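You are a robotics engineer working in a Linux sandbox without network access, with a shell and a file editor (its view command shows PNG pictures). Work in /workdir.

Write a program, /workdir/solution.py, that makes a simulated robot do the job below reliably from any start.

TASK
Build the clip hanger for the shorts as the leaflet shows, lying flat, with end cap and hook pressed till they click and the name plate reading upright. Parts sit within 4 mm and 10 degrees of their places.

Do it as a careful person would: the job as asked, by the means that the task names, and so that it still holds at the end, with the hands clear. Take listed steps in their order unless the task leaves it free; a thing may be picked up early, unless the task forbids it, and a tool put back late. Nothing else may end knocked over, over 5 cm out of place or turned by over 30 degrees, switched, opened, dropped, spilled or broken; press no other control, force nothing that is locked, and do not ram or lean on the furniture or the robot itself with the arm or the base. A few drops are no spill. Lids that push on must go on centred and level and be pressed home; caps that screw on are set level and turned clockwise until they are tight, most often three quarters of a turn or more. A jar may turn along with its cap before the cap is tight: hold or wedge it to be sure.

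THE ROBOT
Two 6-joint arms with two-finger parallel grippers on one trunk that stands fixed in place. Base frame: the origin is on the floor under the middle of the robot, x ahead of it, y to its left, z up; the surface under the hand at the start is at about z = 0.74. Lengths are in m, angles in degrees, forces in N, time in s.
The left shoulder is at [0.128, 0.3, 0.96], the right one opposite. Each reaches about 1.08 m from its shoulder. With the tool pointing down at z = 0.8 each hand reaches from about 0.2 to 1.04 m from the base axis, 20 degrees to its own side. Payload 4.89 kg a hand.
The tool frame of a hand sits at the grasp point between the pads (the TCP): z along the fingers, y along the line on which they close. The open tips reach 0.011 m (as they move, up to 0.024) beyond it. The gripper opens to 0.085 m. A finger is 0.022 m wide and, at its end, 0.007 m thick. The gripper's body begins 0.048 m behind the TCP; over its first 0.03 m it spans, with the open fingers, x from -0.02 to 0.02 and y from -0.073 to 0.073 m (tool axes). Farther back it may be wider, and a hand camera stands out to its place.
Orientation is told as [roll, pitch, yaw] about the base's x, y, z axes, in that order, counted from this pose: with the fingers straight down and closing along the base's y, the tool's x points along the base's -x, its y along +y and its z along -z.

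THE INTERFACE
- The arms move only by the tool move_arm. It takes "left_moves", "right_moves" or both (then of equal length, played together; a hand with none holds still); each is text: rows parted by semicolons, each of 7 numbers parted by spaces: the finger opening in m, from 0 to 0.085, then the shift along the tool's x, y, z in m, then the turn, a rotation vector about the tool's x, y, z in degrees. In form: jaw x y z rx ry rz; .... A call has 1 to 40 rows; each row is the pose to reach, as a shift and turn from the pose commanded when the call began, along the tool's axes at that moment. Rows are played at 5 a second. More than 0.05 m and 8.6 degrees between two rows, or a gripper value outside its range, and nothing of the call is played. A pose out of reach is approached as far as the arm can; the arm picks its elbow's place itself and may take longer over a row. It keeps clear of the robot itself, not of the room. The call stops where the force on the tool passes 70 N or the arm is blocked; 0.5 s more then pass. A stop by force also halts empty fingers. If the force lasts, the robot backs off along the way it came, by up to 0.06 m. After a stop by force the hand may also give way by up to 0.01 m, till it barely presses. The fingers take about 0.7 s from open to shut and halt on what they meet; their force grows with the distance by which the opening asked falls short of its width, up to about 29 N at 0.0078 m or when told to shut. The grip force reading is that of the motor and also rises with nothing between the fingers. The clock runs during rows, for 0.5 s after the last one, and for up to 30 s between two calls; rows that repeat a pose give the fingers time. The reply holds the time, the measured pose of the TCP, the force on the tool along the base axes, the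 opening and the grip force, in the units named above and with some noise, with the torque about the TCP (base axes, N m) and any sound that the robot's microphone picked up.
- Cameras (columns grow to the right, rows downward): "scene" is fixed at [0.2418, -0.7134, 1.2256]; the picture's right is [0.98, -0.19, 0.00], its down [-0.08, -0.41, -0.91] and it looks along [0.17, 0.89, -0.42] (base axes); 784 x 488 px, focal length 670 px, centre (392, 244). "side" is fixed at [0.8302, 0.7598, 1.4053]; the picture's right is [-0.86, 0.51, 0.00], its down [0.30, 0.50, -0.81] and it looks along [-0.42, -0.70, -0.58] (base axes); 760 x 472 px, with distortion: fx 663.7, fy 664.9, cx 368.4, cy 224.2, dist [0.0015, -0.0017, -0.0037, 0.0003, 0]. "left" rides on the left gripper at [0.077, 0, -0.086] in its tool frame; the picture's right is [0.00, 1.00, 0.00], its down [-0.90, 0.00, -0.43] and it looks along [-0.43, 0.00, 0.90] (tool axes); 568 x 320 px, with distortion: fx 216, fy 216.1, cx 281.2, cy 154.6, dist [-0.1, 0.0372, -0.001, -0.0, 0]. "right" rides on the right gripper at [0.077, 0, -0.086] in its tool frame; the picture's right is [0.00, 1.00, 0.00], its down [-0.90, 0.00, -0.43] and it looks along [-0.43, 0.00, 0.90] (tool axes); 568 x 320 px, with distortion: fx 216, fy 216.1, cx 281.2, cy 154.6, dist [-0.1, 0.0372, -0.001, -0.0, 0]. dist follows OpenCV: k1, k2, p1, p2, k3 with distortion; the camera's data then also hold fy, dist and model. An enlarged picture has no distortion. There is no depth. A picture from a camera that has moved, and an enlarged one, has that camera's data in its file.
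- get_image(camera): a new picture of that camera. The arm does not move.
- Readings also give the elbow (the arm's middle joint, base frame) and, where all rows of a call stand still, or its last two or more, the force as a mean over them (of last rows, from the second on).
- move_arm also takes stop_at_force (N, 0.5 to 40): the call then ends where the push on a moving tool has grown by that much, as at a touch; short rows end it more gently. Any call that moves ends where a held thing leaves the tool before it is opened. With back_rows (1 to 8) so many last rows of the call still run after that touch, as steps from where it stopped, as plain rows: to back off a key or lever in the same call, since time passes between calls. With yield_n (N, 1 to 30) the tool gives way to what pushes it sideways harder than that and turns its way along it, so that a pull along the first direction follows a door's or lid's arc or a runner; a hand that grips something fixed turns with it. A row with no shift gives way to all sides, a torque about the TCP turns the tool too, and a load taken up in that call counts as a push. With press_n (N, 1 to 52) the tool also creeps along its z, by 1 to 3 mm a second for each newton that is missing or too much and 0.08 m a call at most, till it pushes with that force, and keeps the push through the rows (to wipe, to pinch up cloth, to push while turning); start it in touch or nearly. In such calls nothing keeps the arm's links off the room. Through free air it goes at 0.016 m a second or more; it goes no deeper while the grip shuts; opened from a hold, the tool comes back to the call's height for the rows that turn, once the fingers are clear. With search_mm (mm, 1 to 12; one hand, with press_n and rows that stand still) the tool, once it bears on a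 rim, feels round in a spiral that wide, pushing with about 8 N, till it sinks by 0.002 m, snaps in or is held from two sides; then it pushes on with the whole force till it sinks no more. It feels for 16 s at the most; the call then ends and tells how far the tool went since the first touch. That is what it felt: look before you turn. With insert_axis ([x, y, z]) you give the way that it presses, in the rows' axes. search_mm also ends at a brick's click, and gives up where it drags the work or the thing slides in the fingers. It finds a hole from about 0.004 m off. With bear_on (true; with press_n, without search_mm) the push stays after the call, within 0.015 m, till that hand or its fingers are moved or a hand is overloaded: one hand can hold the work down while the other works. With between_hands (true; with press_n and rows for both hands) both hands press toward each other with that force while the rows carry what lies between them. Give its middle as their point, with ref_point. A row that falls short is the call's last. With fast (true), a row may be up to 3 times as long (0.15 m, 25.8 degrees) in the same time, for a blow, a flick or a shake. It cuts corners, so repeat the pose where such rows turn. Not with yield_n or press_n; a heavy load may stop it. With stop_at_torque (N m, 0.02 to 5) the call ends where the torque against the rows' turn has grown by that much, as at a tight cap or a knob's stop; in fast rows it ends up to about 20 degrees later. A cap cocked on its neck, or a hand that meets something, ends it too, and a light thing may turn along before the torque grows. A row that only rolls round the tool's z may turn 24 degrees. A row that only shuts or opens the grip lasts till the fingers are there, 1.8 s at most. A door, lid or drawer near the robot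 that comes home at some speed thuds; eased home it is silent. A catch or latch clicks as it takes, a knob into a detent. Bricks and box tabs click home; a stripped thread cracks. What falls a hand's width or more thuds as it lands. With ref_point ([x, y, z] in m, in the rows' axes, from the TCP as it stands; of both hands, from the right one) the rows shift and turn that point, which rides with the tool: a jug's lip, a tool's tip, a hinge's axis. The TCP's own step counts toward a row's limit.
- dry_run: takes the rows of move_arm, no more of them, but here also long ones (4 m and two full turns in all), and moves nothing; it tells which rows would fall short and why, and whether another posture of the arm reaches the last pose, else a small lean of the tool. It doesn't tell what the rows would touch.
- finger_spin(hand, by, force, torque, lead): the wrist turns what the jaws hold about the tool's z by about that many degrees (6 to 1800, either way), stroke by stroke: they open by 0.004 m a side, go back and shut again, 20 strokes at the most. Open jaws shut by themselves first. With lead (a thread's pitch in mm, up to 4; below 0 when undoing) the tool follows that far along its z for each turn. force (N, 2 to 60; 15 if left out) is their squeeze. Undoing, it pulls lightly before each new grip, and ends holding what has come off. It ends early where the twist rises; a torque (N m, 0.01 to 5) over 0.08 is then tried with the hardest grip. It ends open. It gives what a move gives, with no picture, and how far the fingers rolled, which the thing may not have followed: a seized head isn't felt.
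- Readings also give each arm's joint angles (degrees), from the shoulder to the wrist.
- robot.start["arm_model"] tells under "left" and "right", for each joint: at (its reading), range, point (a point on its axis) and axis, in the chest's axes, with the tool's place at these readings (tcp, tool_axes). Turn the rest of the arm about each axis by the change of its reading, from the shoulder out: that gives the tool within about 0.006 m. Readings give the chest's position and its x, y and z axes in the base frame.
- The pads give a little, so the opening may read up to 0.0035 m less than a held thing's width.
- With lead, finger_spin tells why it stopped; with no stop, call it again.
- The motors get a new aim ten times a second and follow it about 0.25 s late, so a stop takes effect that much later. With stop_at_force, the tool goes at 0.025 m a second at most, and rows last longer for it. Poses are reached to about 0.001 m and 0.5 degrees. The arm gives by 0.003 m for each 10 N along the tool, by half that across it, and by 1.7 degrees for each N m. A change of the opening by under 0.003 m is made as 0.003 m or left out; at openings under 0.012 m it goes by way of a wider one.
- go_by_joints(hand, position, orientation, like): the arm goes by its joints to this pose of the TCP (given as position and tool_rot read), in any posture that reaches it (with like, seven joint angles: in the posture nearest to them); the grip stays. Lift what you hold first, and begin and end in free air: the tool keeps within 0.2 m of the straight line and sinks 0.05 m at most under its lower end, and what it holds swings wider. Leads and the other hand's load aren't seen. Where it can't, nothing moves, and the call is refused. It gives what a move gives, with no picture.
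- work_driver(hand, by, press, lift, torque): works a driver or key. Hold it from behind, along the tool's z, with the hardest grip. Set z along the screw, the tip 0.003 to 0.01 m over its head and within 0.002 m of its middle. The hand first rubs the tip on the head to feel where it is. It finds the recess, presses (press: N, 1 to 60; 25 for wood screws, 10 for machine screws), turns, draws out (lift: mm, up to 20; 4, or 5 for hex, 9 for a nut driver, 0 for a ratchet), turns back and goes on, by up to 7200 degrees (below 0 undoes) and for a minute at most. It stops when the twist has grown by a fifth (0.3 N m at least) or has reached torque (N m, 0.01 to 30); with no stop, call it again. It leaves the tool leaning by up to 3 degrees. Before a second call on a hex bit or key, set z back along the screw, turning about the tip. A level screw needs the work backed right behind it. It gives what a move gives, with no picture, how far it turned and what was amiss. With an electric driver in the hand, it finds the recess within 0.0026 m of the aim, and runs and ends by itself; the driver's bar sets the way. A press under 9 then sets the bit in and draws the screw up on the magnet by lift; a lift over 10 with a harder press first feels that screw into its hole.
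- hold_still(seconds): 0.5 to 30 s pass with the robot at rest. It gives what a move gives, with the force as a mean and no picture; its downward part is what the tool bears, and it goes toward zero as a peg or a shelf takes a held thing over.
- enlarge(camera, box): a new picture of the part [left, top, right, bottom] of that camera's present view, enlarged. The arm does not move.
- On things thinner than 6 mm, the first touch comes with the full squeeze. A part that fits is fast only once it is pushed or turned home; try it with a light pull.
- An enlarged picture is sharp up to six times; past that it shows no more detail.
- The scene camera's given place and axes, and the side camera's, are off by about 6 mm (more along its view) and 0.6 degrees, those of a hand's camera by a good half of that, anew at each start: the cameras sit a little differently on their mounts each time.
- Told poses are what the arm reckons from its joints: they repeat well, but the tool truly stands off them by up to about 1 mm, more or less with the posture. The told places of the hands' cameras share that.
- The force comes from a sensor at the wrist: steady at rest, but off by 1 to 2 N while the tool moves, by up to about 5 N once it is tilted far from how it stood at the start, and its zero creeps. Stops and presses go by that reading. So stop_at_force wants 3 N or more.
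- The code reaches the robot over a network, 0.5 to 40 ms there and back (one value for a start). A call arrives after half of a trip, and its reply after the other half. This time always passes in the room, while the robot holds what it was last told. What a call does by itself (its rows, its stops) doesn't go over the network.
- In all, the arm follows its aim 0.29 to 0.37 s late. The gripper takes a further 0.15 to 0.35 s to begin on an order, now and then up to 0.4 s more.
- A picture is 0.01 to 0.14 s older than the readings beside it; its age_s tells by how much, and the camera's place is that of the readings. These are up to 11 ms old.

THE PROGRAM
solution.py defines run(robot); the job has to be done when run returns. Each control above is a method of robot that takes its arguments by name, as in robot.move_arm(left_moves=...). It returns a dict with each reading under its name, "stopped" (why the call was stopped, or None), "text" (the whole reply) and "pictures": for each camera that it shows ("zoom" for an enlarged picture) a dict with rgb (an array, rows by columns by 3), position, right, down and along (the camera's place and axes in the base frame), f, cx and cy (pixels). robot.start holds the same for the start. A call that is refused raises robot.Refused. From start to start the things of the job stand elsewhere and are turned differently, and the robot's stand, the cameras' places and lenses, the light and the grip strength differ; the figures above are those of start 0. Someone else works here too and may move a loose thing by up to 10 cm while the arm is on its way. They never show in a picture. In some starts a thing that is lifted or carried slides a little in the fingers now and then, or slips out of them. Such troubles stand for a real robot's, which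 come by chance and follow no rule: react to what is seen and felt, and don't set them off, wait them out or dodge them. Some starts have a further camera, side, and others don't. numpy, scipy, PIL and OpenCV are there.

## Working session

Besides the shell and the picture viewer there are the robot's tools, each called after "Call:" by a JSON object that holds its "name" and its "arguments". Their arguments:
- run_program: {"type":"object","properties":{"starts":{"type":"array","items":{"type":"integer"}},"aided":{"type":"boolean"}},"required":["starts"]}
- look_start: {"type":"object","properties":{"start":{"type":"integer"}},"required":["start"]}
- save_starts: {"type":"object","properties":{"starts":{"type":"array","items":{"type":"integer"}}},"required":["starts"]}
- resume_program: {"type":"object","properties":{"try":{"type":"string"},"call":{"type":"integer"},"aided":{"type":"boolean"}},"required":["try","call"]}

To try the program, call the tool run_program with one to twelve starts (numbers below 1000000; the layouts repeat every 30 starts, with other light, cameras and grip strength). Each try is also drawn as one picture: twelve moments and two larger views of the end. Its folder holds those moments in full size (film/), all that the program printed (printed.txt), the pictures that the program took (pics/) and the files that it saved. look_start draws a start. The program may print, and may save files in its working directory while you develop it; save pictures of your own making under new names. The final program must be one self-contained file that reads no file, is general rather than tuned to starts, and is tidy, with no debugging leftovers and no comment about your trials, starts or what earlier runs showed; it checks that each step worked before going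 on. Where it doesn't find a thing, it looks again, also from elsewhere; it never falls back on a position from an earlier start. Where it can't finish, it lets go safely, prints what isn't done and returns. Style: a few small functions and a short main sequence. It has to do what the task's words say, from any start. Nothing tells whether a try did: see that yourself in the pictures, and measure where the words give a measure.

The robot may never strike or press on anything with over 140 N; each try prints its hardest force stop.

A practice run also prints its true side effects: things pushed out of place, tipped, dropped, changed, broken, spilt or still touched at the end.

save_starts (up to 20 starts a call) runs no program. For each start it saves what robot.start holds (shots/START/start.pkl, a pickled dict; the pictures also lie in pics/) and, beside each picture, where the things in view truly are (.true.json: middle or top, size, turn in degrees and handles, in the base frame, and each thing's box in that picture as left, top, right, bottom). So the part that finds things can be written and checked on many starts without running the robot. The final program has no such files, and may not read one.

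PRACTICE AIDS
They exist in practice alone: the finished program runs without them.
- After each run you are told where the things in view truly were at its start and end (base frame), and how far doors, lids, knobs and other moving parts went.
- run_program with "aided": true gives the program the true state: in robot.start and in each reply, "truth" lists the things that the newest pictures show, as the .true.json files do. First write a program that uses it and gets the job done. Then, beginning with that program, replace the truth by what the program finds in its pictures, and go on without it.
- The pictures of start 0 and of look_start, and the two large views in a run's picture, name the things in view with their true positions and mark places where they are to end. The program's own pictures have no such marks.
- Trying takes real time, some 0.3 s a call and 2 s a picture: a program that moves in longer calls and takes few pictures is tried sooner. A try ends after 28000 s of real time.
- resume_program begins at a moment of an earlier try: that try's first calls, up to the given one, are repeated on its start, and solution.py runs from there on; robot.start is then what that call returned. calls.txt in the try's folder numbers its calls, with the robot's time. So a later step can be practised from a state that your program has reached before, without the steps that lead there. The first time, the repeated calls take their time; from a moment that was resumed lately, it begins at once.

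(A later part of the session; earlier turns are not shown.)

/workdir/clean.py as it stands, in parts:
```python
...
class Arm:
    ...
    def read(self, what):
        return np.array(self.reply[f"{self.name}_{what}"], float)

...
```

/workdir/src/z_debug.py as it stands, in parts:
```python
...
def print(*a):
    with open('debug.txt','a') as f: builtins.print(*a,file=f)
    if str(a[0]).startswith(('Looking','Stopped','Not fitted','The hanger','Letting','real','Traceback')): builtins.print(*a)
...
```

```bash
cd /workdir && grep -n -B32 -A25 "did not click" runs/030_start68/debug.txt | cut -c1-230; grep -n -B8 "off its place" runs/030_start75/debug.txt | cut -c1-260
```

```text
75-set_in cube t=322/320
76-  find frame (right) pic 36 sc 0.90 ag 1.00 [490.4  29.4 754.5   0.2  -0.   -0. ] 0.86 | true [490.  28. 754.] yaw -90.0 tilt 90 z [746. 762.] | seat err 
77-  find cube (right) pic 37 sc 0.94 ag 1.00 [ 530.6 -211.2  754.5   90.2   -0.    -0. ] 1.00 | true [ 530. -212.  754.] yaw -180.0 tilt 90 z [746. 762.] | seat err 
78-      t340 right [ 530.7 -215.7  749.5  -89.8    0.     0. ] err [-0.09  0.25 -0.08 -0.03 -0.   -0.  ] F [0.3 0.3 0.6] w 25.5  
79-      t342 right [ 530.7 -215.7  749.5  -89.8    0.     0. ] err [ 0.01  0.25  0.02 -0.03 -0.   -0.  ] F [0.2 0.1 0.9] w 15.9  
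80-      t350 right [554.4  29.6 756.5   0.2  -0.   -0. ] err [-0.36 -0.65  0.5   0.17 -0.1  -0.1 ] F [ 0.7 -0.3  0.2] w 15.9  
81-      t351 right [554.4  29.6 749.    0.2  -0.   -0. ] err [-0.06  0.15  0.8   0.17 -0.1  -0.1 ] F [0.5 0.1 1.6] w 15.9  
82-  find cube (right) pic 39 sc 0.94 ag 1.00 [550.3  30.1 754.5  90.4  -0.   -0. ] 1.00 | true [550.  30. 754.] yaw -90.0 tilt 90 z [746. 762.] | seat err [0.4 0.5 0.2]
83-press_hook hook t=359/325
84-  find frame (left) pic 41 sc 0.94 ag 1.00 [489.4  29.3 753.8   0.2  -0.   -0. ] 0.95 | true [490.  28. 754.] yaw -90.0 tilt 90 z [746. 762.] | seat err 
85-  find cube (left) pic 42 sc 0.94 ag 1.00 [549.7  30.2 753.8  90.5   0.    0. ] 1.00 | true [550.  30. 754.] yaw -90.0 tilt 90 z [746. 762.] | seat err [0.8 0.7 0.3]
86-  find hook (left) pic 44 sc 0.92 ag 1.00 [582.8 270.4 755.8   0.2   0.    0. ] 0.86 [582.8 270.4 756.1   0.2   0.2   0.3] 0.85 | true [585. 270. 756.] yaw -90.0 tilt 90 z [751. 761.] | seat err 
87-      t383 left [575.  270.4 751.3   0.2   0.    0. ] err [-0.06 -0.2   0.26 -0.04 -0.    0.2 ] F [0.2 0.2 1. ] w 20.7  
88-      t384 left [575.  270.4 751.3   0.2   0.    0. ] err [-0.06 -0.2   0.26 -0.04 -0.    0.2 ] F [0.4 0.1 1. ] w 4.8  
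89-      t394 right [482.4  29.3 753.3   0.2 -30.   -0. ] err [ 0.26  0.02  0.29 -0.03 -0.   -0.12] F [ 0.4 -0.4 -0.2] w 34.8  
90-      t396 right [486.9  29.3 753.3   0.2 -30.   -0. ] err [ 0.08  0.3   0.25 -0.03  0.1  -0.12] F [ 0.  -0.6 -0.5] w 34.8  
91-      t399 left [608.6  29.8 749.6   0.2  -0.   -0. ] err [ 0.29  0.27  0.5   0.06 -0.1  -0.3 ] F [0.1 0.2 0.9] w 4.8  
92-      t402 left [576.6  29.7 749.6   0.2  -0.   -0. ] err [-0.1  -0.49  0.    0.06  0.1   0.2 ] F [ 0.6 -0.4 -0.2] w 4.8  
93-      t404 left [573.6  29.7 749.6   0.2  -0.   -0. ] err [ 0.1  -0.08 -0.3  -0.04  0.1   0.2 ] F [0.7 0.6 0.4] w 4.8  
94-      t405 left [571.6  29.7 749.6   0.2  -0.   -0. ] err [-0.   -0.41 -0.1   0.06  0.1   0.1 ] F [ 1.6 -0.2  0.6] w 4.8  
95-      t406 left [569.6  29.6 749.6   0.2  -0.   -0. ] err [ 1.06  0.39 -0.4   0.16  0.2   0.1 ] F [ 4.3 -1.1  0. ] w 4.8  
96-      t407 left [567.6  29.6 749.6   0.2  -0.   -0. ] err [ 1.38  0.4  -0.4   0.16  0.4   0.1 ] F [ 6.7 -0.3 -0.7] w 4.8  
97-      t408 left [565.6  29.6 749.6   0.2  -0.   -0. ] err [ 1.98  0.11 -0.2   0.16  0.4   0.1 ] F [ 9.1  1.  -1.1] w 4.8  
98-      t409 left [563.6  29.6 749.6   0.2  -0.   -0. ] err [ 3.12  0.55 -0.2   0.26  0.3   0.2 ] F [12.  0. -2.] w 4.8  
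99-      t410 left [561.6  29.6 749.6   0.2  -0.   -0. ] err [4.52 0.35 0.3  0.26 0.3  0.2 ] F [14.   0.  -2.5] w 4.8  
100-      t411 left [559.6  29.6 749.6   0.2  -0.   -0. ] err [5.12 0.12 0.3  0.26 0.3  0.1 ] F [17.8  0.4 -1.9] w 4.8  
101-      t412 left [557.6  29.6 749.6   0.2  -0.   -0. ] err [6.26 0.62 0.9  0.26 0.2  0.1 ] F [19.6  0.2 -2.4] w 4.8  
102-      t414 left [555.6  29.6 749.6   0.2  -0.   -0. ] err [6.62 0.63 0.7  0.26 0.3  0.1 ] F [23.1  0.3 -2.6] w 4.8  
103-      t414 left [553.6  29.6 749.6   0.2  -0.   -0. ] err [7.92 1.03 0.8  0.36 0.3  0.1 ] F [25.5  0.  -2.9] w 4.8  
104-      t416 left [551.6  29.6 749.6   0.2  -0.   -0. ] err [9.06 0.74 0.8  0.26 0.2  0.1 ] F [28.6  1.3 -2.8] w 4.8  
105-      t417 left [549.6  29.6 749.6   0.2  -0.   -0. ] err [9.76 1.44 1.1  0.36 0.2  0.1 ] F [32.3  0.1 -3.4] w 4.8  
106-      t424 left [608.6  29.8 749.6   0.2  -0.   -0. ] err [ 0.33  0.3  -0.1   0.06 -0.2   0.  ] F [-0.3 -0.3  0. ] w 4.8  
107:Looking again: the part did not click
108-      t434 left [574.9 270.3 759.4   0.2   0.    0.1] err [-0.43  0.17 -0.42 -0.03  0.2  -0.06] F [0.1 0.4 0.6] w 4.8  
109-      t436 left [574.9 270.3 750.9   0.2   0.    0.1] err [-0.53  0.08  0.78 -0.03  0.2  -0.06] F [0.3 0.8 1.7] w 4.8  stopped in row 4 (left hand): the force on the tool changed by as much
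110-survey  t=428/441
111-   survey frame 0.76 [488.   30.    1.6]
112-   survey hook 0.81 [581.6 270.2   0.1]
113-   survey name plate 0.52 [ 642.4 -173.7   18.1]
114-press_hook hook t=454/449
115-  find frame (left) pic 50 sc 0.92 ag 1.00 [486.7  29.8 753.8   0.4  -0.   -0. ] 0.96 | true [487.  29. 754.] yaw -90.0 tilt 90 z [746. 762.] | seat err 
116-  find cube (left) pic 51 sc 0.90 ag 1.00 [545.3  29.6 753.8  90.2   0.   -0. ] 1.00 | true [545.  29. 754.] yaw -90.0 tilt 90 z [746. 762.] | seat err [-0.9 -0.6 -0.1]
117-  find hook (left) pic 53 sc 0.90 ag 1.00 [582.5 270.9 755.8   0.3  -0.   -0. ] 0.80 [582.4 271.  756.8   0.5   0.3   0.1] 0.83 | true [584. 270. 756.] yaw -90.0 tilt 90 z [751. 761.] | seat err 
118-      t486 left [574.7 270.9 751.3   0.3  -0.   -0. ] err [ 0.21 -0.1  -0.24  0.06  0.1   0.2 ] F [ 0.3 -0.2  0.5] w 20.7  
119-      t488 left [574.7 270.9 751.3   0.3  -0.   -0. ] err [ 0.21 -0.1  -0.24  0.06  0.1   0.2 ] F [ 0.4 -0.4  1.1] w 4.8  
120-      t498 right [479.7  29.7 753.3   0.4 -30.   -0. ] err [-0.32  0.39 -0.68  0.21  0.1   0.12] F [ 0.4 -0.4 -0.3] w 35.1  
121-      t499 right [484.2  29.8 753.3   0.4 -30.   -0. ] err [-0.47 -0.4  -0.13  0.21  0.1   0.22] F [ 0.  -0.3 -1. ] w 35.1  
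122-      t503 left [606.1  30.5 749.1   0.4  -0.   -0. ] err [-0.31 -0.2   0.5   0.05  0.   -0.2 ] F [0.  0.1 0.4] w 4.8  
123-      t506 left [574.1  30.3 749.1   0.4  -0.   -0. ] err [ 0.39 -0.11  0.2   0.05  0.   -0.2 ] F [ 0.9 -0.4 -0.5] w 4.8  
124-      t507 left [571.1  30.3 749.1   0.4  -0.   -0. ] err [ 0.18  0.38  0.   -0.35 -0.2   0.2 ] F [ 0.2 -0.5  0.6] w 4.8  
125-      t508 left [569.1  30.3 749.1   0.4  -0.   -0. ] err [ 0.13 -0.21 -0.2  -0.35 -0.1   0.2 ] F [1.4 0.3 0.2] w 4.8  
126-      t510 left [567.1  30.3 749.1   0.4  -0.   -0. ] err [ 0.61  0.   -0.1  -0.25  0.2   0.2 ] F [3.2 0.4 0.1] w 4.8  
127-      t511 left [565.1  30.3 749.1   0.4  -0.   -0. ] err [ 1.13  0.31 -0.4  -0.15  0.4   0.2 ] F [ 5.7 -0.2 -0.8] w 4.8  
128-      t512 left [563.1  30.3 749.1   0.4  -0.   -0. ] err [ 2.23  0.42 -0.2  -0.05  0.4   0.2 ] F [ 7.7  0.  -0.9] w 4.8  
129-      t513 left [561.1  30.2 749.1   0.4  -0.   -0. ] err [ 2.97  0.72  0.   -0.05  0.3   0.2 ] F [11.9  0.2 -1.5] w 4.8  
130-      t514 left [559.1  30.2 749.1   0.4  -0.   -0. ] err [ 3.97  1.03 -0.1   0.05  0.3   0.2 ] F [14.2 -0.1 -1.6] w 4.8  
131-      t515 left [557.1  30.2 749.1   0.4  -0.   -0. ] err [5.07 1.04 0.3  0.05 0.3  0.2 ] F [17.3  0.4 -2. ] w 4.8  
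132-      t516 left [555.1  30.2 749.1   0.4  -0.   -0. ] err [5.87 0.9  0.4  0.05 0.3  0.1 ] F [21.3  0.7 -2. ] w 4.8  
29-set_in left clip t=138/64
30-  find frame (left) pic 23 sc 0.89 ag 1.00 [690.7 -70.2 754.1  -0.   -0.   -0. ] 0.97 | true [690. -70. 754.] yaw -90.0 tilt 90 z [746. 762.] | seat err 
31-  find left clip (left) pic 24 sc 0.95 ag 0.60 [777.6 271.6 754.1 -96.5  -0.   -0. ] 0.72 | true [777. 271. 754.] yaw 175.0 tilt 12 z [740. 768.] | seat err 
32-      t157 left [779.5 288.5 749.1 -96.5  -0.   -0. ] err [ 0.23  0.03 -0.02 -0.03  0.1   0.1 ] F [-0.5 -0.2  0.8] w 31.6  
33-      t159 left [779.5 288.5 749.1 -96.5  -0.   -0. ] err [ 0.22  0.13  0.18 -0.03  0.1   0.1 ] F [-0.1  0.1  0.8] w 21.9  
34-      t167 left [624.   52.9 756.3  -0.   -0.   -0. ] err [ 0.28  0.3   0.5   0.25 -0.2  -0.1 ] F [-0.4  0.3  0.2] w 21.9  
35-      t168 left [624.   52.9 748.8  -0.   -0.   -0. ] err [ 0.28  0.2   6.4   0.25 -0.2  -0.1 ] F [ 0.1 -0.2  0.9] w 21.9  stopped in row 3 (left hand): the force on the tool changed by as much
36-  find left clip (left) pic 25 sc 0.97 ag 0.66 [644.7  53.4 754.1   0.7  -0.    0. ] 0.97 | true [644.  53. 754.] yaw -89.0 tilt 0 z [746. 762.] | seat err [3.9 0.6 0.7]
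37:Looking again: the left clip is off its place
```

View /workdir/runs/030_start68/film.png

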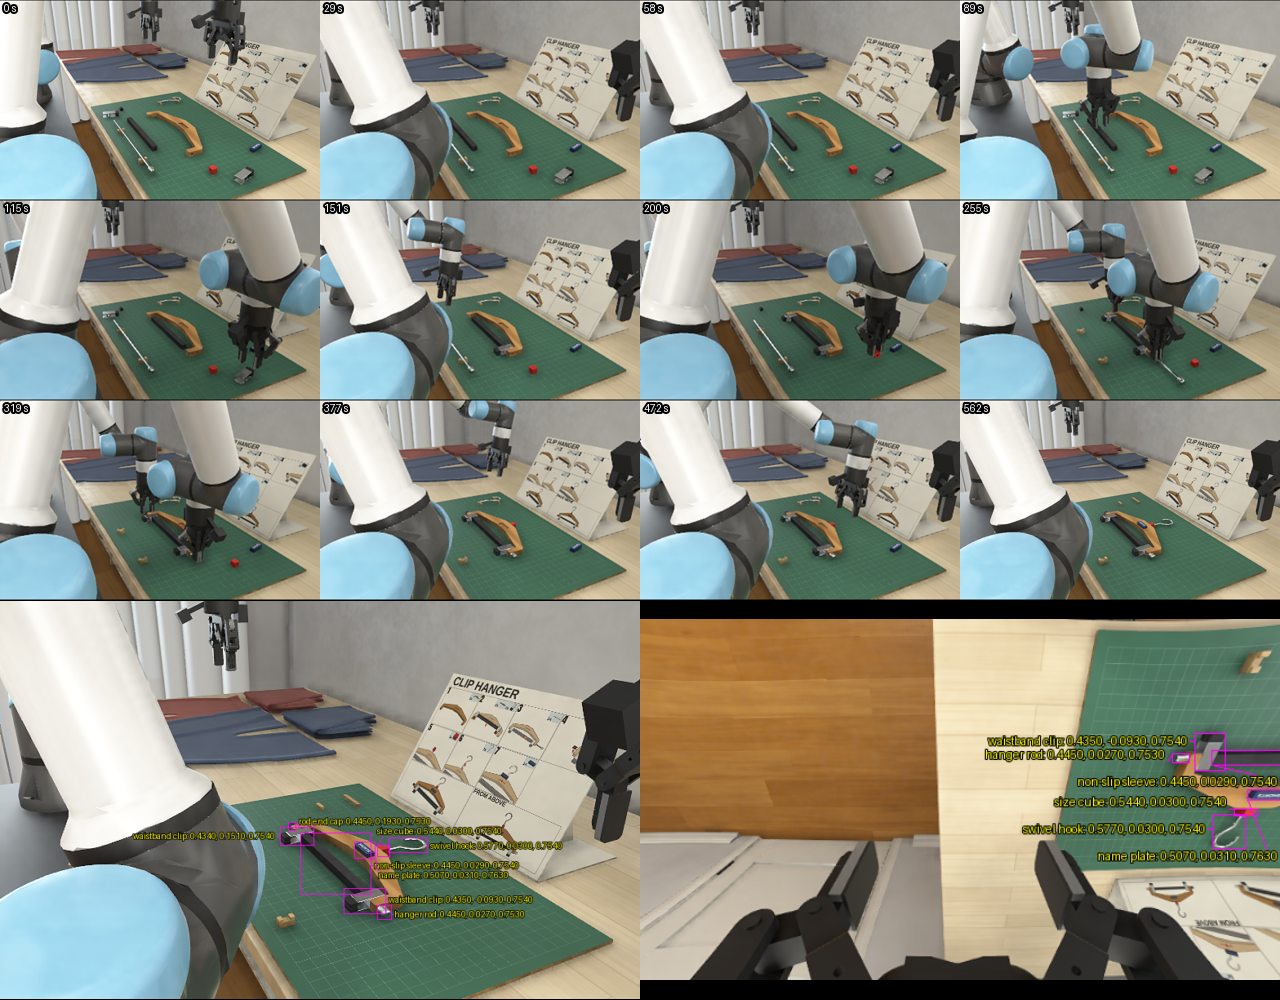

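```bash
cd /workdir && python3 - <<'EOF'
import glob,re
import numpy as np
out=[]
for f in sorted(glob.glob('runs/0[23]*_start*/debug.txt')):
    L=open(f).read().split('\n')
    step=None
    for i,l in enumerate(L):
        if l.startswith(('press_hook','press_cap','set_in','thread')): step=l.split()[0]
        if 'snap' in l and step=='press_hook':
            F=[re.search(r'F \[([^\]]*)\]',x) for x in L[i-2:i+1]]
            out.append((f.split('/')[1],[float(m.group(1).split()[0]) for m in F if m]))
        if 'did not click' in l: print(f,step)
for o in out[-60:]: print(o)
EOF
sed -n 130,140p runs/030_start68/debug.txt | cut -c1-220
```

```text
runs/026_start2/debug.txt press_cap
runs/030_start68/debug.txt press_hook
('024_start19', [15.1, 17.9, 18.9])
('024_start3', [15.7, 18.6, 20.5])
('024_start34', [13.9, 18.0, 18.7])
('024_start35', [14.8, 17.7, 19.7])
('024_start8', [14.6, 17.1, 18.5])
('026_start0', [10.0, 11.9, 18.9])
('026_start15', [15.1, 15.9, 16.2])
('026_start17', [28.5, 31.1, 33.7])
('026_start18', [24.0, 26.6, 28.8])
('026_start2', [24.6, 26.6, 29.0])
('026_start5', [25.9, 28.1, 30.1])
('026_start7', [16.1, 16.1, 20.0])
('026_start9', [25.8, 28.5, 29.7])
('027_start1', [25.8, 25.9, 28.1])
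('027_start10', [25.4, 27.4, 29.4])
('027_start11', [9.8, 12.0, 18.2])
('027_start12', [24.2, 27.2, 28.5])
('027_start13', [18.3, 13.6, 17.2])
('027_start14', [20.5, 23.9, 26.4])
('027_start16', [14.5, 26.7, 18.8])
('027_start17', [26.9, 29.5, 31.0])
('027_start3', [10.5, 9.4, 18.9])
('027_start4', [22.7, 25.3, 27.2])
('027_start6', [10.2, 25.1, 20.0])
('027_start8', [28.3, 31.1, 32.9])
('028_start30', [27.5, 30.6, 30.5])
('028_start31', [28.5, 30.7, 33.4])
('028_start32', [24.1, 27.3, 27.5])
('028_start35', [24.2, 29.6, 30.3])
('028_start37', [17.3, 24.1, 21.2])
('028_start39', [9.0, 23.3, 17.0])
('028_start42', [9.5, 13.0, 21.0])
('028_start45', [13.8, 22.9, 18.2])
('028_start46', [27.3, 29.5, 31.7])
('028_start48', [14.9, 13.1, 19.8])
('028_start49', [28.0, 30.2, 32.9])
('029_start33', [25.1, 29.0, 29.4])
('029_start34', [7.7, 15.2, 16.7])
('029_start36', [25.5, 29.7, 31.2])
('029_start38', [25.0, 27.8, 29.4])
('029_start39', [9.1, 10.7, 18.6])
('029_start40', [27.4, 29.3, 31.0])
('029_start41', [13.8, 10.8, 18.8])
('029_start42', [25.0, 27.0, 28.8])
('029_start43', [6.4, 15.6, 16.6])
('029_start44', [24.2, 27.8, 29.5])
('029_start46', [26.0, 29.0, 30.5])
('029_start47', [23.0, 27.1, 29.8])
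('030_start60', [23.4, 26.8, 29.6])
('030_start61', [23.8, 27.8, 29.7])
('030_start63', [25.3, 27.0, 28.5])
('030_start65', [25.1, 27.3, 29.0])
('030_start67', [26.8, 29.0, 31.1])
('030_start68', [26.2, 29.1, 31.2])
('030_start70', [27.1, 29.4, 31.8])
('030_start72', [23.8, 27.1, 28.0])
('030_start75', [9.9, 12.2, 16.6])
('030_start77', [25.0, 27.5, 30.0])
('030_start78', [26.1, 29.7, 31.4])
('030_start79', [27.4, 29.3, 31.2])
      t514 left [559.1  30.2 749.1   0.4  -0.   -0. ] err [ 3.97  1.03 -0.1   0.05  0.3   0.2 ] F [14.2 -0.1 -1.6] w 4.8  
      t515 left [557.1  30.2 749.1   0.4  -0.   -0. ] err [5.07 1.04 0.3  0.05 0.3  0.2 ] F [17.3  0.4 -2. ] w 4.8  
      t516 left [555.1  30.2 749.1   0.4  -0.   -0. ] err [5.87 0.9  0.4  0.05 0.3  0.1 ] F [21.3  0.7 -2. ] w 4.8  
      t518 left [553.1  30.2 749.1   0.4  -0.   -0. ] err [6.63 0.81 0.8  0.05 0.4  0.1 ] F [24.   1.4 -1. ] w 4.8  
      t518 left [551.1  30.2 749.1   0.4  -0.   -0. ] err [7.63 1.21 0.7  0.15 0.4  0.1 ] F [26.2  0.5 -1.4] w 4.8  
      t520 left [549.1  30.2 749.1   0.4  -0.   -0. ] err [8.63 1.32 1.   0.15 0.4  0.1 ] F [29.1  0.8 -2. ] w 4.8  
      t521 left [547.1  30.2 749.1   0.4  -0.   -0. ] err [8.89 1.53 1.3  0.05 0.5  0.1 ] F [31.2 -0.3 -2.1] w 4.8 snap 
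      t524 left [567.1  30.3 749.1   0.4  -0.   -0. ] err [-0.26  0.51  0.8  -0.25  0.6   0.2 ] F [-0.2 -0.2  1.3] w 4.8  
set_in name plate t=528/526
  find frame (right) pic 55 sc 0.91 ag 1.00 [486.5  30.6 754.5   0.2  -0.   -0. ] 0.95 | true [486.  30. 754.] yaw -90.0 tilt 90 z [746. 762.] | seat err 
  find name plate (right) pic 56 sc 0.78 ag 0.87 [ 643.7 -173.7  752.5   15.1    0.     0. ] 1.00 | true [ 643. -174.  752.] yaw 15.0 tilt 0 z [746. 758.] | seat err 
```

```bash
cd /workdir && for s in 030_start75 030_start77 029_start34 024_start19; do echo == $s; awk '/^press_hook/{p=1} /^set_in name/{p=0} p' runs/$s/debug.txt | cut -c1-200; done
```

```text
== 030_start75
press_hook hook t=420/385
  find frame (left) pic 48 sc 0.92 ag 1.00 [690.8 -73.1 754.1  -0.3  -0.   -0. ] 0.95 | true [690. -73. 754.] yaw -90.0 tilt 90 z [746. 762.] | seat err 
  find cube (left) pic 49 sc 0.93 ag 1.00 [750.3 -73.6 754.1  89.8   0.    0. ] 1.00 | true [749. -74. 754.] yaw 90.0 tilt 90 z [746. 762.] | seat err [ 0.  -0.2  0. ]
  find hook (left) pic 51 sc 0.87 ag 1.00 [784.3 170.  756.1   0.1   0.   -0. ] 0.86 [784.3 170.  756.7  -0.    0.5   0.3] 0.86 | true [785. 170. 756.] yaw -90.0 tilt 90 z [751. 761.] | seat err 
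      t444 left [776.5 170.  751.6   0.1   0.   -0. ] err [-0.69  0.28 -0.42  0.24  0.2   0.2 ] F [0.3 0.1 0.7] w 21.3  
      t446 left [776.5 170.  751.6   0.1   0.   -0. ] err [-0.69  0.23 -0.52  0.24  0.2   0.1 ] F [ 0.4 -0.1  0.8] w 4.9  
      t456 right [683.8 -73.1 753.6  -0.3 -30.   -0. ] err [-0.16 -0.17  0.09  0.23 -0.   -0.16] F [0.4 0.9 0. ] w 35.1  
      t457 right [688.3 -73.1 753.6  -0.3 -30.   -0. ] err [ 0.01 -0.25 -0.01  0.23 -0.   -0.16] F [ 0.6  1.1 -0.9] w 35.1  
      t460 left [809.3 -73.6 749.1  -0.3  -0.   -0. ] err [-0.19 -0.73  0.1   0.07  0.   -0.2 ] F [ 0.3 -0.1  0. ] w 4.9  
      t464 left [777.3 -73.5 749.1  -0.3  -0.   -0. ] err [ 0.49  0.17  0.3   0.07 -0.2   0.4 ] F [ 0.3 -0.1  0.1] w 4.9  
      t465 left [774.3 -73.5 749.1  -0.3  -0.   -0. ] err [-0.08  0.63 -0.3  -0.23  0.2   0.1 ] F [1.3 0.1 0.3] w 4.9  
      t466 left [772.3 -73.5 749.1  -0.3  -0.   -0. ] err [ 0.39  1.06 -0.5  -0.03  0.5   0.2 ] F [ 4.2 -0.9  0.2] w 4.9  
      t467 left [770.3 -73.5 749.1  -0.3  -0.   -0. ] err [ 0.95  1.11 -0.3  -0.03  0.6   0.1 ] F [ 7.3  0.  -1.3] w 4.9  
      t468 left [768.3 -73.5 749.1  -0.3  -0.   -0. ] err [ 1.91  1.01 -0.2  -0.13  0.7   0.1 ] F [ 9.9  0.1 -2.9] w 4.9  
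      t469 left [766.3 -73.4 749.1  -0.3  -0.   -0. ] err [ 2.95  0.86  0.2  -0.03  0.6   0.  ] F [12.2 -0.9 -2.4] w 4.9  
      t470 left [764.3 -73.4 749.1  -0.3  -0.   -0. ] err [ 3.3   1.9  -0.1  -0.03  0.7   0.1 ] F [16.6 -0.5  0.8] w 4.9 snap 
      t472 left [770.3 -73.5 749.1  -0.3  -0.   -0. ] err [ 0.47  1.03 -0.2  -0.13  0.8  -0.1 ] F [ 4.6  0.5 -0.6] w 4.9  
== 030_start77
press_hook hook t=393/356
  find frame (left) pic 42 sc 0.94 ag 1.00 [489.6 -72.4 753.6  -0.1  -0.   -0. ] 0.86 | true [490. -73. 754.] yaw -90.0 tilt 90 z [746. 762.] | seat err 
  find cube (left) pic 43 sc 0.93 ag 1.00 [549.7 -72.5 753.6  90.2   0.    0. ] 1.00 | true [550. -73. 754.] yaw 90.0 tilt 90 z [746. 762.] | seat err [ 0.6 -0.1  0.3]
  find hook (left) pic 45 sc 0.91 ag 1.00 [583.2 170.2 755.6  -0.    0.   -0. ] 0.86 [583.2 170.2 755.9  -0.    0.2  -0. ] 0.84 | true [584. 170. 756.] yaw -90.0 tilt 90 z [751. 761.] | seat err 
      t419 left [575.4 170.2 751.1  -0.    0.   -0. ] err [ 0.    0.32  0.04 -0.06  0.2   0.  ] F [-0.1  0.3  0.4] w 20.8  
      t420 left [575.4 170.2 751.1  -0.    0.   -0. ] err [ 0.    0.32  0.04 -0.06  0.2   0.  ] F [-0.8  0.   0.1] w 4.8  
      t430 right [482.6 -72.4 753.1  -0.1 -30.   -0. ] err [ 0.24  0.1   0.36 -0.17  0.1  -0.1 ] F [0.2 0.7 0.3] w 34.8  
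      t432 right [487.1 -72.4 753.1  -0.1 -30.   -0. ] err [ 0.31  0.51  0.09 -0.17  0.1  -0.1 ] F [-0.7  0.4 -0.1] w 34.8  
      t435 left [608.8 -72.6 749.1  -0.1  -0.   -0. ] err [ 0.54 -0.39  0.1   0.01 -0.2   0.  ] F [-0.3 -0.8 -0.4] w 4.8  
      t439 left [576.8 -72.5 749.1  -0.1  -0.   -0. ] err [-0.06  0.05 -0.1   0.01 -0.2   0.  ] F [ 0.  -0.3 -0.8] w 4.8  
      t440 left [573.8 -72.5 749.1  -0.1  -0.   -0. ] err [-0.2   0.34 -0.3   0.01 -0.1   0.  ] F [ 0.3 -0.9 -0.4] w 4.8  
      t441 left [571.8 -72.5 749.1  -0.1  -0.   -0. ] err [ 0.07  0.04 -0.2   0.01  0.2   0.  ] F [ 1.6  0.2 -0.5] w 4.8  
      t442 left [569.8 -72.5 749.1  -0.1  -0.   -0. ] err [ 1.13  0.24 -0.3   0.01  0.3   0.  ] F [ 4.7 -0.3 -0.3] w 4.8  
      t444 left [567.8 -72.5 749.1  -0.1  -0.   -0. ] err [ 1.63  0.23 -0.3   0.01  0.3   0.  ] F [ 7.7 -0.3 -1.4] w 4.8  
      t445 left [565.8 -72.5 749.1  -0.1  -0.   -0. ] err [ 2.93  0.33 -0.2   0.11  0.3   0.  ] F [10.5 -0.5 -1.2] w 4.8  
      t446 left [563.8 -72.5 749.1  -0.1  -0.   -0. ] err [3.97 0.77 0.   0.31 0.2  0.1 ] F [13.4 -2.  -2.4] w 4.8  
      t447 left [561.8 -72.5 749.1  -0.1  -0.   -0. ] err [5.07 0.97 0.1  0.31 0.2  0.1 ] F [16.9 -2.1 -1.8] w 4.8  
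      t448 left [559.8 -72.5 749.1  -0.1  -0.   -0. ] err [6.07 1.17 0.7  0.31 0.2  0.1 ] F [19.2 -2.4 -2. ] w 4.8  
      t450 left [557.8 -72.5 749.1  -0.1  -0.   -0. ] err [6.53 1.02 0.7  0.31 0.3  0.  ] F [22.1 -1.3 -1.6] w 4.8  
      t451 left [555.8 -72.5 749.1  -0.1  -0.   -0. ] err [7.93 0.72 1.1  0.31 0.3  0.  ] F [25.  -2.5 -1.7] w 4.8  
      t452 left [553.8 -72.5 749.1  -0.1  -0.   -0. ] err [9.07 1.22 1.3  0.31 0.2  0.  ] F [27.5 -1.9 -2.5] w 4.8  
      t453 left [551.8 -72.5 749.1  -0.1  -0.   -0. ] err [9.23 1.22 1.3  0.41 0.3  0.  ] F [30. -2. -3.] w 4.8 snap 
      t456 left [569.8 -72.5 749.1  -0.1  -0.   -0. ] err [ 0.05 -0.27  0.6   0.01  0.5   0.  ] F [ 0.6 -0.3  0.1] w 4.8  
== 029_start34
press_hook hook t=613/574
  find frame (left) pic 71 sc 0.91 ag 1.00 [589.9 -72.9 754.3   0.1  -0.   -0. ] 0.87 | true [590. -73. 754.] yaw -90.0 tilt 90 z [746. 762.] | seat err 
  find cube (left) pic 72 sc 0.91 ag 1.00 [649.9 -72.9 754.3  89.9  -0.   -0. ] 1.00 | true [650. -73. 754.] yaw -90.0 tilt 90 z [746. 762.] | seat err [ 0.5 -0.1 -0.1]
  find hook (left) pic 74 sc 0.90 ag 1.00 [683.9 169.9 756.3   0.1   0.    0. ] 0.86 [683.9 169.8 756.1   0.1   0.1   0.3] 0.85 | true [685. 170. 756.] yaw -90.0 tilt 90 z [751. 761.] | seat err 
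      t639 left [676.1 169.8 751.8   0.1   0.    0. ] err [ 0.38  0.1  -0.23  0.03 -0.1   0.1 ] F [ 0.1 -0.1  0.8] w 20.5  
      t642 left [676.1 169.8 751.8   0.1   0.    0. ] err [ 0.38  0.1  -0.23  0.03 -0.1   0.1 ] F [0.  0.5 0.7] w 4.8  
      t652 right [582.9 -72.9 753.8   0.1 -30.   -0. ] err [-0.2   0.35 -0.36  0.19 -0.    0.11] F [0.5 1.6 0.4] w 35.6  
      t653 right [587.4 -72.9 753.8   0.1 -30.   -0. ] err [ 0.04 -0.06  0.65  0.19 -0.    0.11] F [0.1 1.8 0.6] w 35.6  
      t656 left [709.5 -72.7 749.6   0.1  -0.   -0. ] err [-0.27 -0.21  0.    0.02  0.    0.2 ] F [-0.3  0.5  0.5] w 4.8  
      t660 left [677.5 -72.8 749.6   0.1  -0.   -0. ] err [0.23 0.14 0.2  0.02 0.   0.2 ] F [ 0.4  0.1 -0.5] w 4.8  
      t661 left [674.5 -72.8 749.6   0.1  -0.   -0. ] err [ 0.29  0.24 -0.1   0.02  0.1   0.2 ] F [0.1 0.6 0.9] w 4.8  
      t662 left [672.5 -72.8 749.6   0.1  -0.   -0. ] err [ 0.45  0.64 -0.3   0.02  0.2   0.2 ] F [1.1 0.  0.8] w 4.8  
      t664 left [670.5 -72.8 749.6   0.1  -0.   -0. ] err [ 0.76  0.6  -0.2   0.12  0.4   0.1 ] F [ 4.2  1.  -0.7] w 4.8  
      t665 left [668.5 -72.8 749.6   0.1  -0.   -0. ] err [ 1.56  0.76 -0.3   0.22  0.4   0.  ] F [ 7.1 -0.4 -0.3] w 4.8  
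      t666 left [666.5 -72.8 749.6   0.1  -0.   -0. ] err [ 2.66  0.66 -0.4   0.22  0.4   0.  ] F [10.5  0.2  0.3] w 4.8  
      t667 left [664.5 -72.8 749.6   0.1  -0.   -0. ] err [3.04 1.06 0.3  0.22 0.7  0.  ] F [ 7.7  0.6 -0.2] w 4.8  
      t668 left [662.5 -72.8 749.6   0.1  -0.   -0. ] err [4.12 1.67 0.7  0.22 0.5  0.  ] F [15.2 -1.  -3.2] w 4.8  
      t670 left [660.5 -72.8 749.6   0.1  -0.   -0. ] err [4.74 1.27 0.8  0.32 0.7  0.  ] F [16.7 -0.7 -2. ] w 4.8 snap 
      t672 left [670.5 -72.8 749.6   0.1  -0.   -0. ] err [ 0.08  0.22  0.6   0.02  0.6  -0.1 ] F [ 1.8 -0.4  0.9] w 4.8  
== 024_start19
press_hook hook t=428/396
  find frame (left) pic 48 sc 0.94 ag 1.00 [490.3 -23.6 753.6  -0.1  -0.   -0. ] 0.95 | true [490. -23. 754.] yaw -90.0 tilt 90 z [746. 762.] | seat err 
  find cube (left) pic 49 sc 0.96 ag 1.00 [549.6 -22.8 753.6  89.6   0.    0. ] 1.00 | true [550. -23. 754.] yaw 90.0 tilt 90 z [746. 762.] | seat err [-0.1  1.  -0.3]
  find hook (left) pic 51 sc 0.88 ag 1.00 [583.2 219.6 755.6   0.1   0.   -0. ] 0.82 [583.1 219.6 756.3   0.    0.3   0.1] 0.84 | true [585. 220. 756.] yaw -90.0 tilt 90 z [751. 761.] | seat err 
      t450 left [575.4 219.6 751.1   0.1  10.   -0. ] err [0.24 0.58 0.35 0.01 0.2  0.3 ] F [0.  1.2 0.8] w 20.9  
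      t451 left [575.4 219.6 751.1   0.1  10.   -0. ] err [ 0.28  0.48  0.35 -0.09  0.1  -0.18] F [-0.1  1.4  1.1] w 4.9  
      t462 right [483.3 -23.6 753.1  -0.1 -30.   -0. ] err [-0.49 -0.31 -0.13  0.11 -0.    0.06] F [1.3 2.4 1.5] w 35.0  
      t463 right [487.8 -23.6 753.1  -0.1 -30.   -0. ] err [-0.13  0.1  -0.11  0.11 -0.    0.06] F [1.4 2.4 0.3] w 35.0  
      t467 left [609.8 -23.9 749.4  -0.1  10.   -0. ] err [ 0.05 -0.35  0.08 -0.37 -0.3  -0.03] F [0.1 1.7 1. ] w 4.9  
      t470 left [577.8 -23.8 749.4  -0.1  10.   -0. ] err [ 0.24 -0.02  0.03  0.02  0.    0.2 ] F [0.6 1.3 0.7] w 4.9  
      t471 left [574.8 -23.8 749.4  -0.1  10.   -0. ] err [-0.42  0.12 -0.28  0.02  0.    0.3 ] F [0.4 2.4 0.3] w 4.9  
      t473 left [572.8 -23.8 749.4  -0.1  10.   -0. ] err [ 0.05 -0.13 -0.61  0.02  0.    0.2 ] F [0.3 2.4 1. ] w 4.9  
      t474 left [570.8 -23.8 749.4  -0.1  10.   -0. ] err [ 0.05  0.07  0.2   0.02 -0.1   0.2 ] F [ 1.6  1.7 -0.3] w 4.9  
      t475 left [568.8 -23.8 749.4  -0.1  10.   -0. ] err [ 1.25 -0.23  0.5   0.02 -0.2   0.2 ] F [ 4.3  2.  -0.3] w 4.9  
      t476 left [566.8 -23.8 749.4  -0.1  10.   -0. ] err [ 2.23 -0.04  1.17  0.12 -0.4   0.18] F [ 6.5  1.1 -1. ] w 4.9  
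      t477 left [564.8 -23.8 749.4  -0.1  10.   -0. ] err [ 3.3  -0.09  1.95  0.12 -0.6   0.08] F [ 9.8  1.6 -1.1] w 4.9  
      t478 left [562.8 -23.8 749.4  -0.1  10.   -0. ] err [ 4.24 -0.09  2.01  0.12 -0.7   0.08] F [12.9  1.8 -1. ] w 4.9  
      t480 left [560.8 -23.8 749.4  -0.1  10.   -0. ] err [ 5.42  0.5   2.71  0.22 -0.9   0.06] F [15.1  1.2 -1.3] w 4.9  
      t481 left [558.8 -23.7 749.4  -0.1  10.   -0. ] err [ 6.    0.61  2.8   0.12 -1.1   0.08] F [17.9  0.7 -1.2] w 4.9  
      t482 left [556.8 -23.7 749.4  -0.1  10.   -0. ] err [ 6.88  0.6   3.45  0.22 -1.3   0.06] F [18.9  1.  -2.4] w 4.9 snap 
      t484 left [570.8 -23.8 749.4  -0.1  10.   -0. ] err [-0.39  0.46  0.01  0.12 -0.2   0.18] F [-0.7  1.6 -0.6] w 4.9  
```

```bash
cd /workdir && ls old old/* | head -60; grep -rn "box(-30, 190" old/ runs/02[3-6]*/solution.py 2>/dev/null | cut -c1-220 | head -20; ls runs | cut -c1-3 | uniq -c; ls runs/024_start19
```

```text
old/a_core_m.py
old/t_collect.py
old/t_mech1.py
old/t_mech2.py
old/t_mech3.py
old/t_mech4.py
old/t_mech5.py
old/t_mech6.py
old/t_mech7.py
old/t_util.py

old:
a_core_m.py
src1
src_019
t_collect.py
t_mech1.py
t_mech2.py
t_mech3.py
t_mech4.py
t_mech5.py
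t_mech6.py
t_mech7.py
t_util.py
v26
v29

old/src1:
a_core.py
t_collect.py
t_mech1.py
t_mech2.py
t_mech3.py
t_mech4.py
t_mech5.py
t_mech6.py
t_mech7.py
t_util.py

old/src_019:
a_geom.py
b_view.py
c_parts.py
d_arm.py
e_job.py
t_play.py
z_debug.py

old/v26:
a_geom.py
b_view.py
c_parts.py
d_arm.py
e_job.py
t_drop.py
t_near.py
t_play.py
t_reach.py
t_tip.py
z_debug.py
old/src_019/c_parts.py:57:                 box(-30, 190, -40, 40), pose(-7.8, 0, -4.5, pitch=10), 5),
old/v29/c_parts.py:66:                 box(-30, 190, -40, 40), pose(-7.8, 0, -4.5), 5),
old/v26/c_parts.py:62:                 box(-30, 190, -40, 40), pose(-7.8, 0, -4.5), 5),
runs/023_start15/solution.py:265:                 box(-30, 190, -40, 40), pose(-7.8, 0, -4.5, pitch=10), 5),
runs/023_start16/solution.py:265:                 box(-30, 190, -40, 40), pose(-7.8, 0, -4.5, pitch=10), 5),
runs/023_start7/solution.py:265:                 box(-30, 190, -40, 40), pose(-7.8, 0, -4.5, pitch=10), 5),
runs/024_start0/solution.py:265:                 box(-30, 190, -40, 40), pose(-7.8, 0, -4.5, pitch=10), 5),
runs/024_start10/solution.py:265:                 box(-30, 190, -40, 40), pose(-7.8, 0, -4.5, pitch=10), 5),
runs/024_start13/solution.py:265:                 box(-30, 190, -40, 40), pose(-7.8, 0, -4.5, pitch=10), 5),
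runs/024_start15/solution.py:265:                 box(-30, 190, -40, 40), pose(-7.8, 0, -4.5, pitch=10), 5),
runs/024_start17/solution.py:265:                 box(-30, 190, -40, 40), pose(-7.8, 0, -4.5, pitch=10), 5),
runs/024_start18/solution.py:265:                 box(-30, 190, -40, 40), pose(-7.8, 0, -4.5, pitch=10), 5),
runs/024_start19/solution.py:265:                 box(-30, 190, -40, 40), pose(-7.8, 0, -4.5, pitch=10), 5),
runs/024_start3/solution.py:265:                 box(-30, 190, -40, 40), pose(-7.8, 0, -4.5, pitch=10), 5),
runs/024_start34/solution.py:265:                 box(-30, 190, -40, 40), pose(-7.8, 0, -4.5, pitch=10), 5),
runs/024_start35/solution.py:265:                 box(-30, 190, -40, 40), pose(-7.8, 0, -4.5, pitch=10), 5),
runs/024_start7/solution.py:265:                 box(-30, 190, -40, 40), pose(-7.8, 0, -4.5, pitch=10), 5),
runs/024_start8/solution.py:265:                 box(-30, 190, -40, 40), pose(-7.8, 0, -4.5, pitch=10), 5),
runs/025_start0/solution.py:265:                 box(-30, 190, -40, 40), pose(-7.8, 0, -4.5, pitch=10), 5),
runs/025_start15/solution.py:265:                 box(-30, 190, -40, 40), pose(-7.8, 0, -4.5, pitch=10), 5),
      1 002
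      1 003
      1 004
      1 005
      1 006
      1 007
     12 008
      1 009
      1 010
      1 011
      1 012
      1 013
      1 014
      1 015
      1 016
      1 017
      4 018
      6 019
      1 020
     12 021
      1 022
      3 023
     12 024
      3 025
     12 026
     12 027
     12 028
     12 029
     12 030
calls.txt
debug.txt
film
film.png
log.pkl
pics
printed.txt
solution.py
```

```bash
cd /workdir && python3 - <<'EOF'
import glob,re,collections
d=collections.defaultdict(list)
for f in sorted(glob.glob('runs/0[123]*_start*/debug.txt')):
    L=open(f).read().split('\n')
    step=None
    for i,l in enumerate(L):
        if l.startswith(('press_hook','press_cap','set_in','thread')): step=l.split()[0]
        if 'snap' in l and step=='press_hook':
            m=re.search(r'F \[([^\]]*)\]',l); p=re.search(r'left \[([^\]]*)\]',l)
            if m and p: d[f.split('/')[1][:3]].append((round(float(m.group(1).split()[0])),round(float(p.group(1).split()[4]))))
for k,v in d.items(): print(k,v)
EOF
```

```text
019 [(20, 10), (18, 10), (18, 10), (20, 10), (19, 10)]
021 [(20, 10), (18, 10), (22, 10), (16, 10), (17, 10), (21, 10), (20, 10), (20, 10)]
024 [(20, 10), (21, 10), (18, 10), (19, 10), (20, 10), (19, 10), (20, 10), (19, 10), (20, 10), (18, 10)]
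026 [(19, 0), (16, 0), (34, 0), (29, 0), (29, 0), (30, 0), (20, 0), (30, 0)]
027 [(28, 0), (29, 0), (18, 0), (28, 0), (17, 0), (26, 0), (19, 0), (31, 0), (19, 0), (27, 0), (20, 0), (33, 0)]
028 [(30, 0), (33, 0), (28, 0), (30, 0), (21, 0), (17, 0), (21, 0), (18, 0), (32, 0), (20, 0), (33, 0)]
029 [(29, 0), (17, 0), (31, 0), (29, 0), (19, 0), (31, 0), (19, 0), (29, 0), (17, 0), (30, 0), (30, 0), (30, 0)]
030 [(30, 0), (30, 0), (28, 0), (29, 0), (31, 0), (31, 0), (32, 0), (28, 0), (17, 0), (30, 0), (31, 0), (31, 0)]
```

```bash
cd /workdir && diff runs/024_start0/solution.py runs/026_start0/solution.py | cut -c1-200 | head -220; for d in runs/024_* runs/025_*; do echo $d $(grep -c snap $d/debug.txt) $(cat $d/printed.txt | tr '\n' '|' | cut -c1-300); done
```

```text
265c265
<                  box(-30, 190, -40, 40), pose(-7.8, 0, -4.5, pitch=10), 5),
---
>                  box(-30, 190, -40, 40), pose(-7.8, 0, -4.5), 5),
622c622,623
<         axis = hole_axis(arm.look(spot, half, place[:3, :3] @ [70, 70, 150]), place)
---
>         sideways = spot @ pose(yaw=90 * arm.side)
>         axis = hole_axis(arm.look(sideways, half, at(inverse(sideways) @ place, [70, 70, 150])), place)
680c681
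<     cramped = [box(0, 200, -60, 300) * [1, arm.side] + arm.shoulder[:2] for arm in bench.arms]
---
>     cramped = [box(0, 270, -190, 300) * [1, arm.side] + arm.shoulder[:2] for arm in bench.arms]
768c769,770
<     outside, halfway, nearly, home = (bench.seat(rod) @ pose(x) for x in (-325, -121, -4, 2))
---
>     outside = bench.seat(rod) @ pose(-325)
>     halfway, nearly, home = (bench.seat(rod) @ pose(x, z=1.2) for x in (-121, -4, 2))     # the head clears the mat
775c777
<     arm.grasp(halfway @ head, 14)
---
>     arm.grasp(pose(z=-1.2) @ halfway @ head, 14)
925a928,959
> 
> # ---- practice harness: lets go of parts on the way
> P={'rod':0.6,'hook':0.6,'end cap':0.5,'name plate':0.5,'cube':0.35,'right clip':0.2,'left clip':0.2,'sleeve':0.3}
> SKIP=[(352,-168),(593,-352)]
> SEED=1
> DROP={}
> _fetch=fetch
> def fetch(bench,arm,part):
>     r=_fetch(bench,arm,part)
>     if part.name in DROP: arm.drop=DROP.pop(part.name); arm.dropname=part.name
>     return r
> _travel=Arm.travel
> def travel(self,goal,**k):
>     f=getattr(self,'drop',None)
>     if f is not None and self.held:
>         self.drop=None; self.rise()
>         path=self.path(self.above(goal),5)
>         self.reach(path[min(len(path)-1,int(f*len(path)))],rest=0)
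>         held=self.held; self.held=0
>         print(f'DROP {self.dropname} at {f:.2f} {numbers(self.pose)}'); builtins.print('drop',self.dropname)
>         self.move(self.pose,jaw=held+8,rest=3); self.held=held; self.jaw=0
>     return _travel(self,goal,**k)
> Arm.travel=travel
> _run2=run
> def run(robot):
>     T={t['name']:t for t in robot.start['truth']}
>     c=np.round(np.array(T['name plate']['centre'][:2])*1000) if 'name plate' in T else np.array([1,1])
>     rng=np.random.default_rng([SEED,*np.abs(c).astype(int)])
>     if not any(np.abs(c-s).max()<3 for s in SKIP):
>         for n,p in P.items():
>             if rng.random()<p: DROP[n]=rng.uniform(0.05,1)
>     _run2(robot)
runs/024_start0 2 Looking again: the right clip is off its place|The hanger is built.|real 968 moves 237 pics 56|
runs/024_start10 2 Looking again: the left hand lost its load|The hanger is built.|real 898 moves 210 pics 55|
runs/024_start13 2 The hanger is built.|real 888 moves 226 pics 50|
runs/024_start15 1 Looking again: the left clip is off its place|Looking again: the left hand did not get where it should: out of reach|Looking again: the cube is off its place|Looking again: the left hand did not get where it should: out of reach|Looking again: the cube is off its place|Looking again: the cube is off
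runs/024_start17 2 Looking again: the sleeve is not where it was|Looking again: the part does not go in|Looking again: the sleeve is off its place|The hanger is built.|real 1343 moves 323 pics 75|
runs/024_start18 2 The hanger is built.|real 942 moves 248 pics 52|
runs/024_start19 2 Looking again: the left hand missed its grip|The hanger is built.|real 910 moves 218 pics 56|
runs/024_start3 2 The hanger is built.|real 790 moves 200 pics 49|
runs/024_start34 2 Looking again: the cube is not where it was|The hanger is built.|real 844 moves 200 pics 54|
runs/024_start35 2 Looking again: the right hand lost its load|Looking again: the right hand lost its load|The hanger is built.|real 888 moves 208 pics 59|
runs/024_start7 0 Looking again: the right clip does not lie as it has to be taken|Looking again: the right clip does not lie as it has to be taken|Looking again: the right clip does not lie as it has to be taken|Looking again: the right clip does not lie as it has to be taken|Looking again: the right hand did not ge
runs/024_start8 2 Looking again: the right clip is not where it was|The hanger is built.|real 977 moves 227 pics 57|
runs/025_start0 0 -30 10 short [ 0.1 0. -0.4 -0.2 0. -0.2] u ok [119] [41] every row is in reach|-30 5 short [0.5 0.5 0.3 0.4 0. 0.2] u ok [119] [41] every row is in reach|-30 2 short [-0.3 0. 0.3 0. -0.1 0.1] u ok [119] [41] every row is in reach|-30 0 short [ 0.2 -0.2 0.4 0. 0. -0.3] u ok [119] [41]
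runs/025_start15 0 -30 10 short [-10.1 12.7 1.2 -0.1 -0.4 0.1] u ok [104] [41] every row is in reach|-30 5 short [ 0.2 0.2 0.6 -0.1 0.1 -0.3] u ok [119] [41] every row is in reach|-30 2 short [ 0.1 -0. 0.5 -0.1 0. -0.3] u ok [119] [41] every row is in reach|-30 0 short [ 0.8 0.1 0.6 -0.1 0.1 -0.2] u o
runs/025_start16 0 -30 10 short [-0.5 -0.3 -0.3 -0.1 0.1 0. ] u ok [119] [41] every row is in reach|-30 5 short [ 0.3 0.3 0. -0.1 -0.2 0.2] u ok [119] [41] every row is in reach|-30 2 short [ 0.3 0.3 -0.2 0. 0. 0.1] u ok [119] [41] every row is in reach|-30 0 short [-0.2 -0.3 -0.3 -0.1 0. -0.3] u ok [119
```

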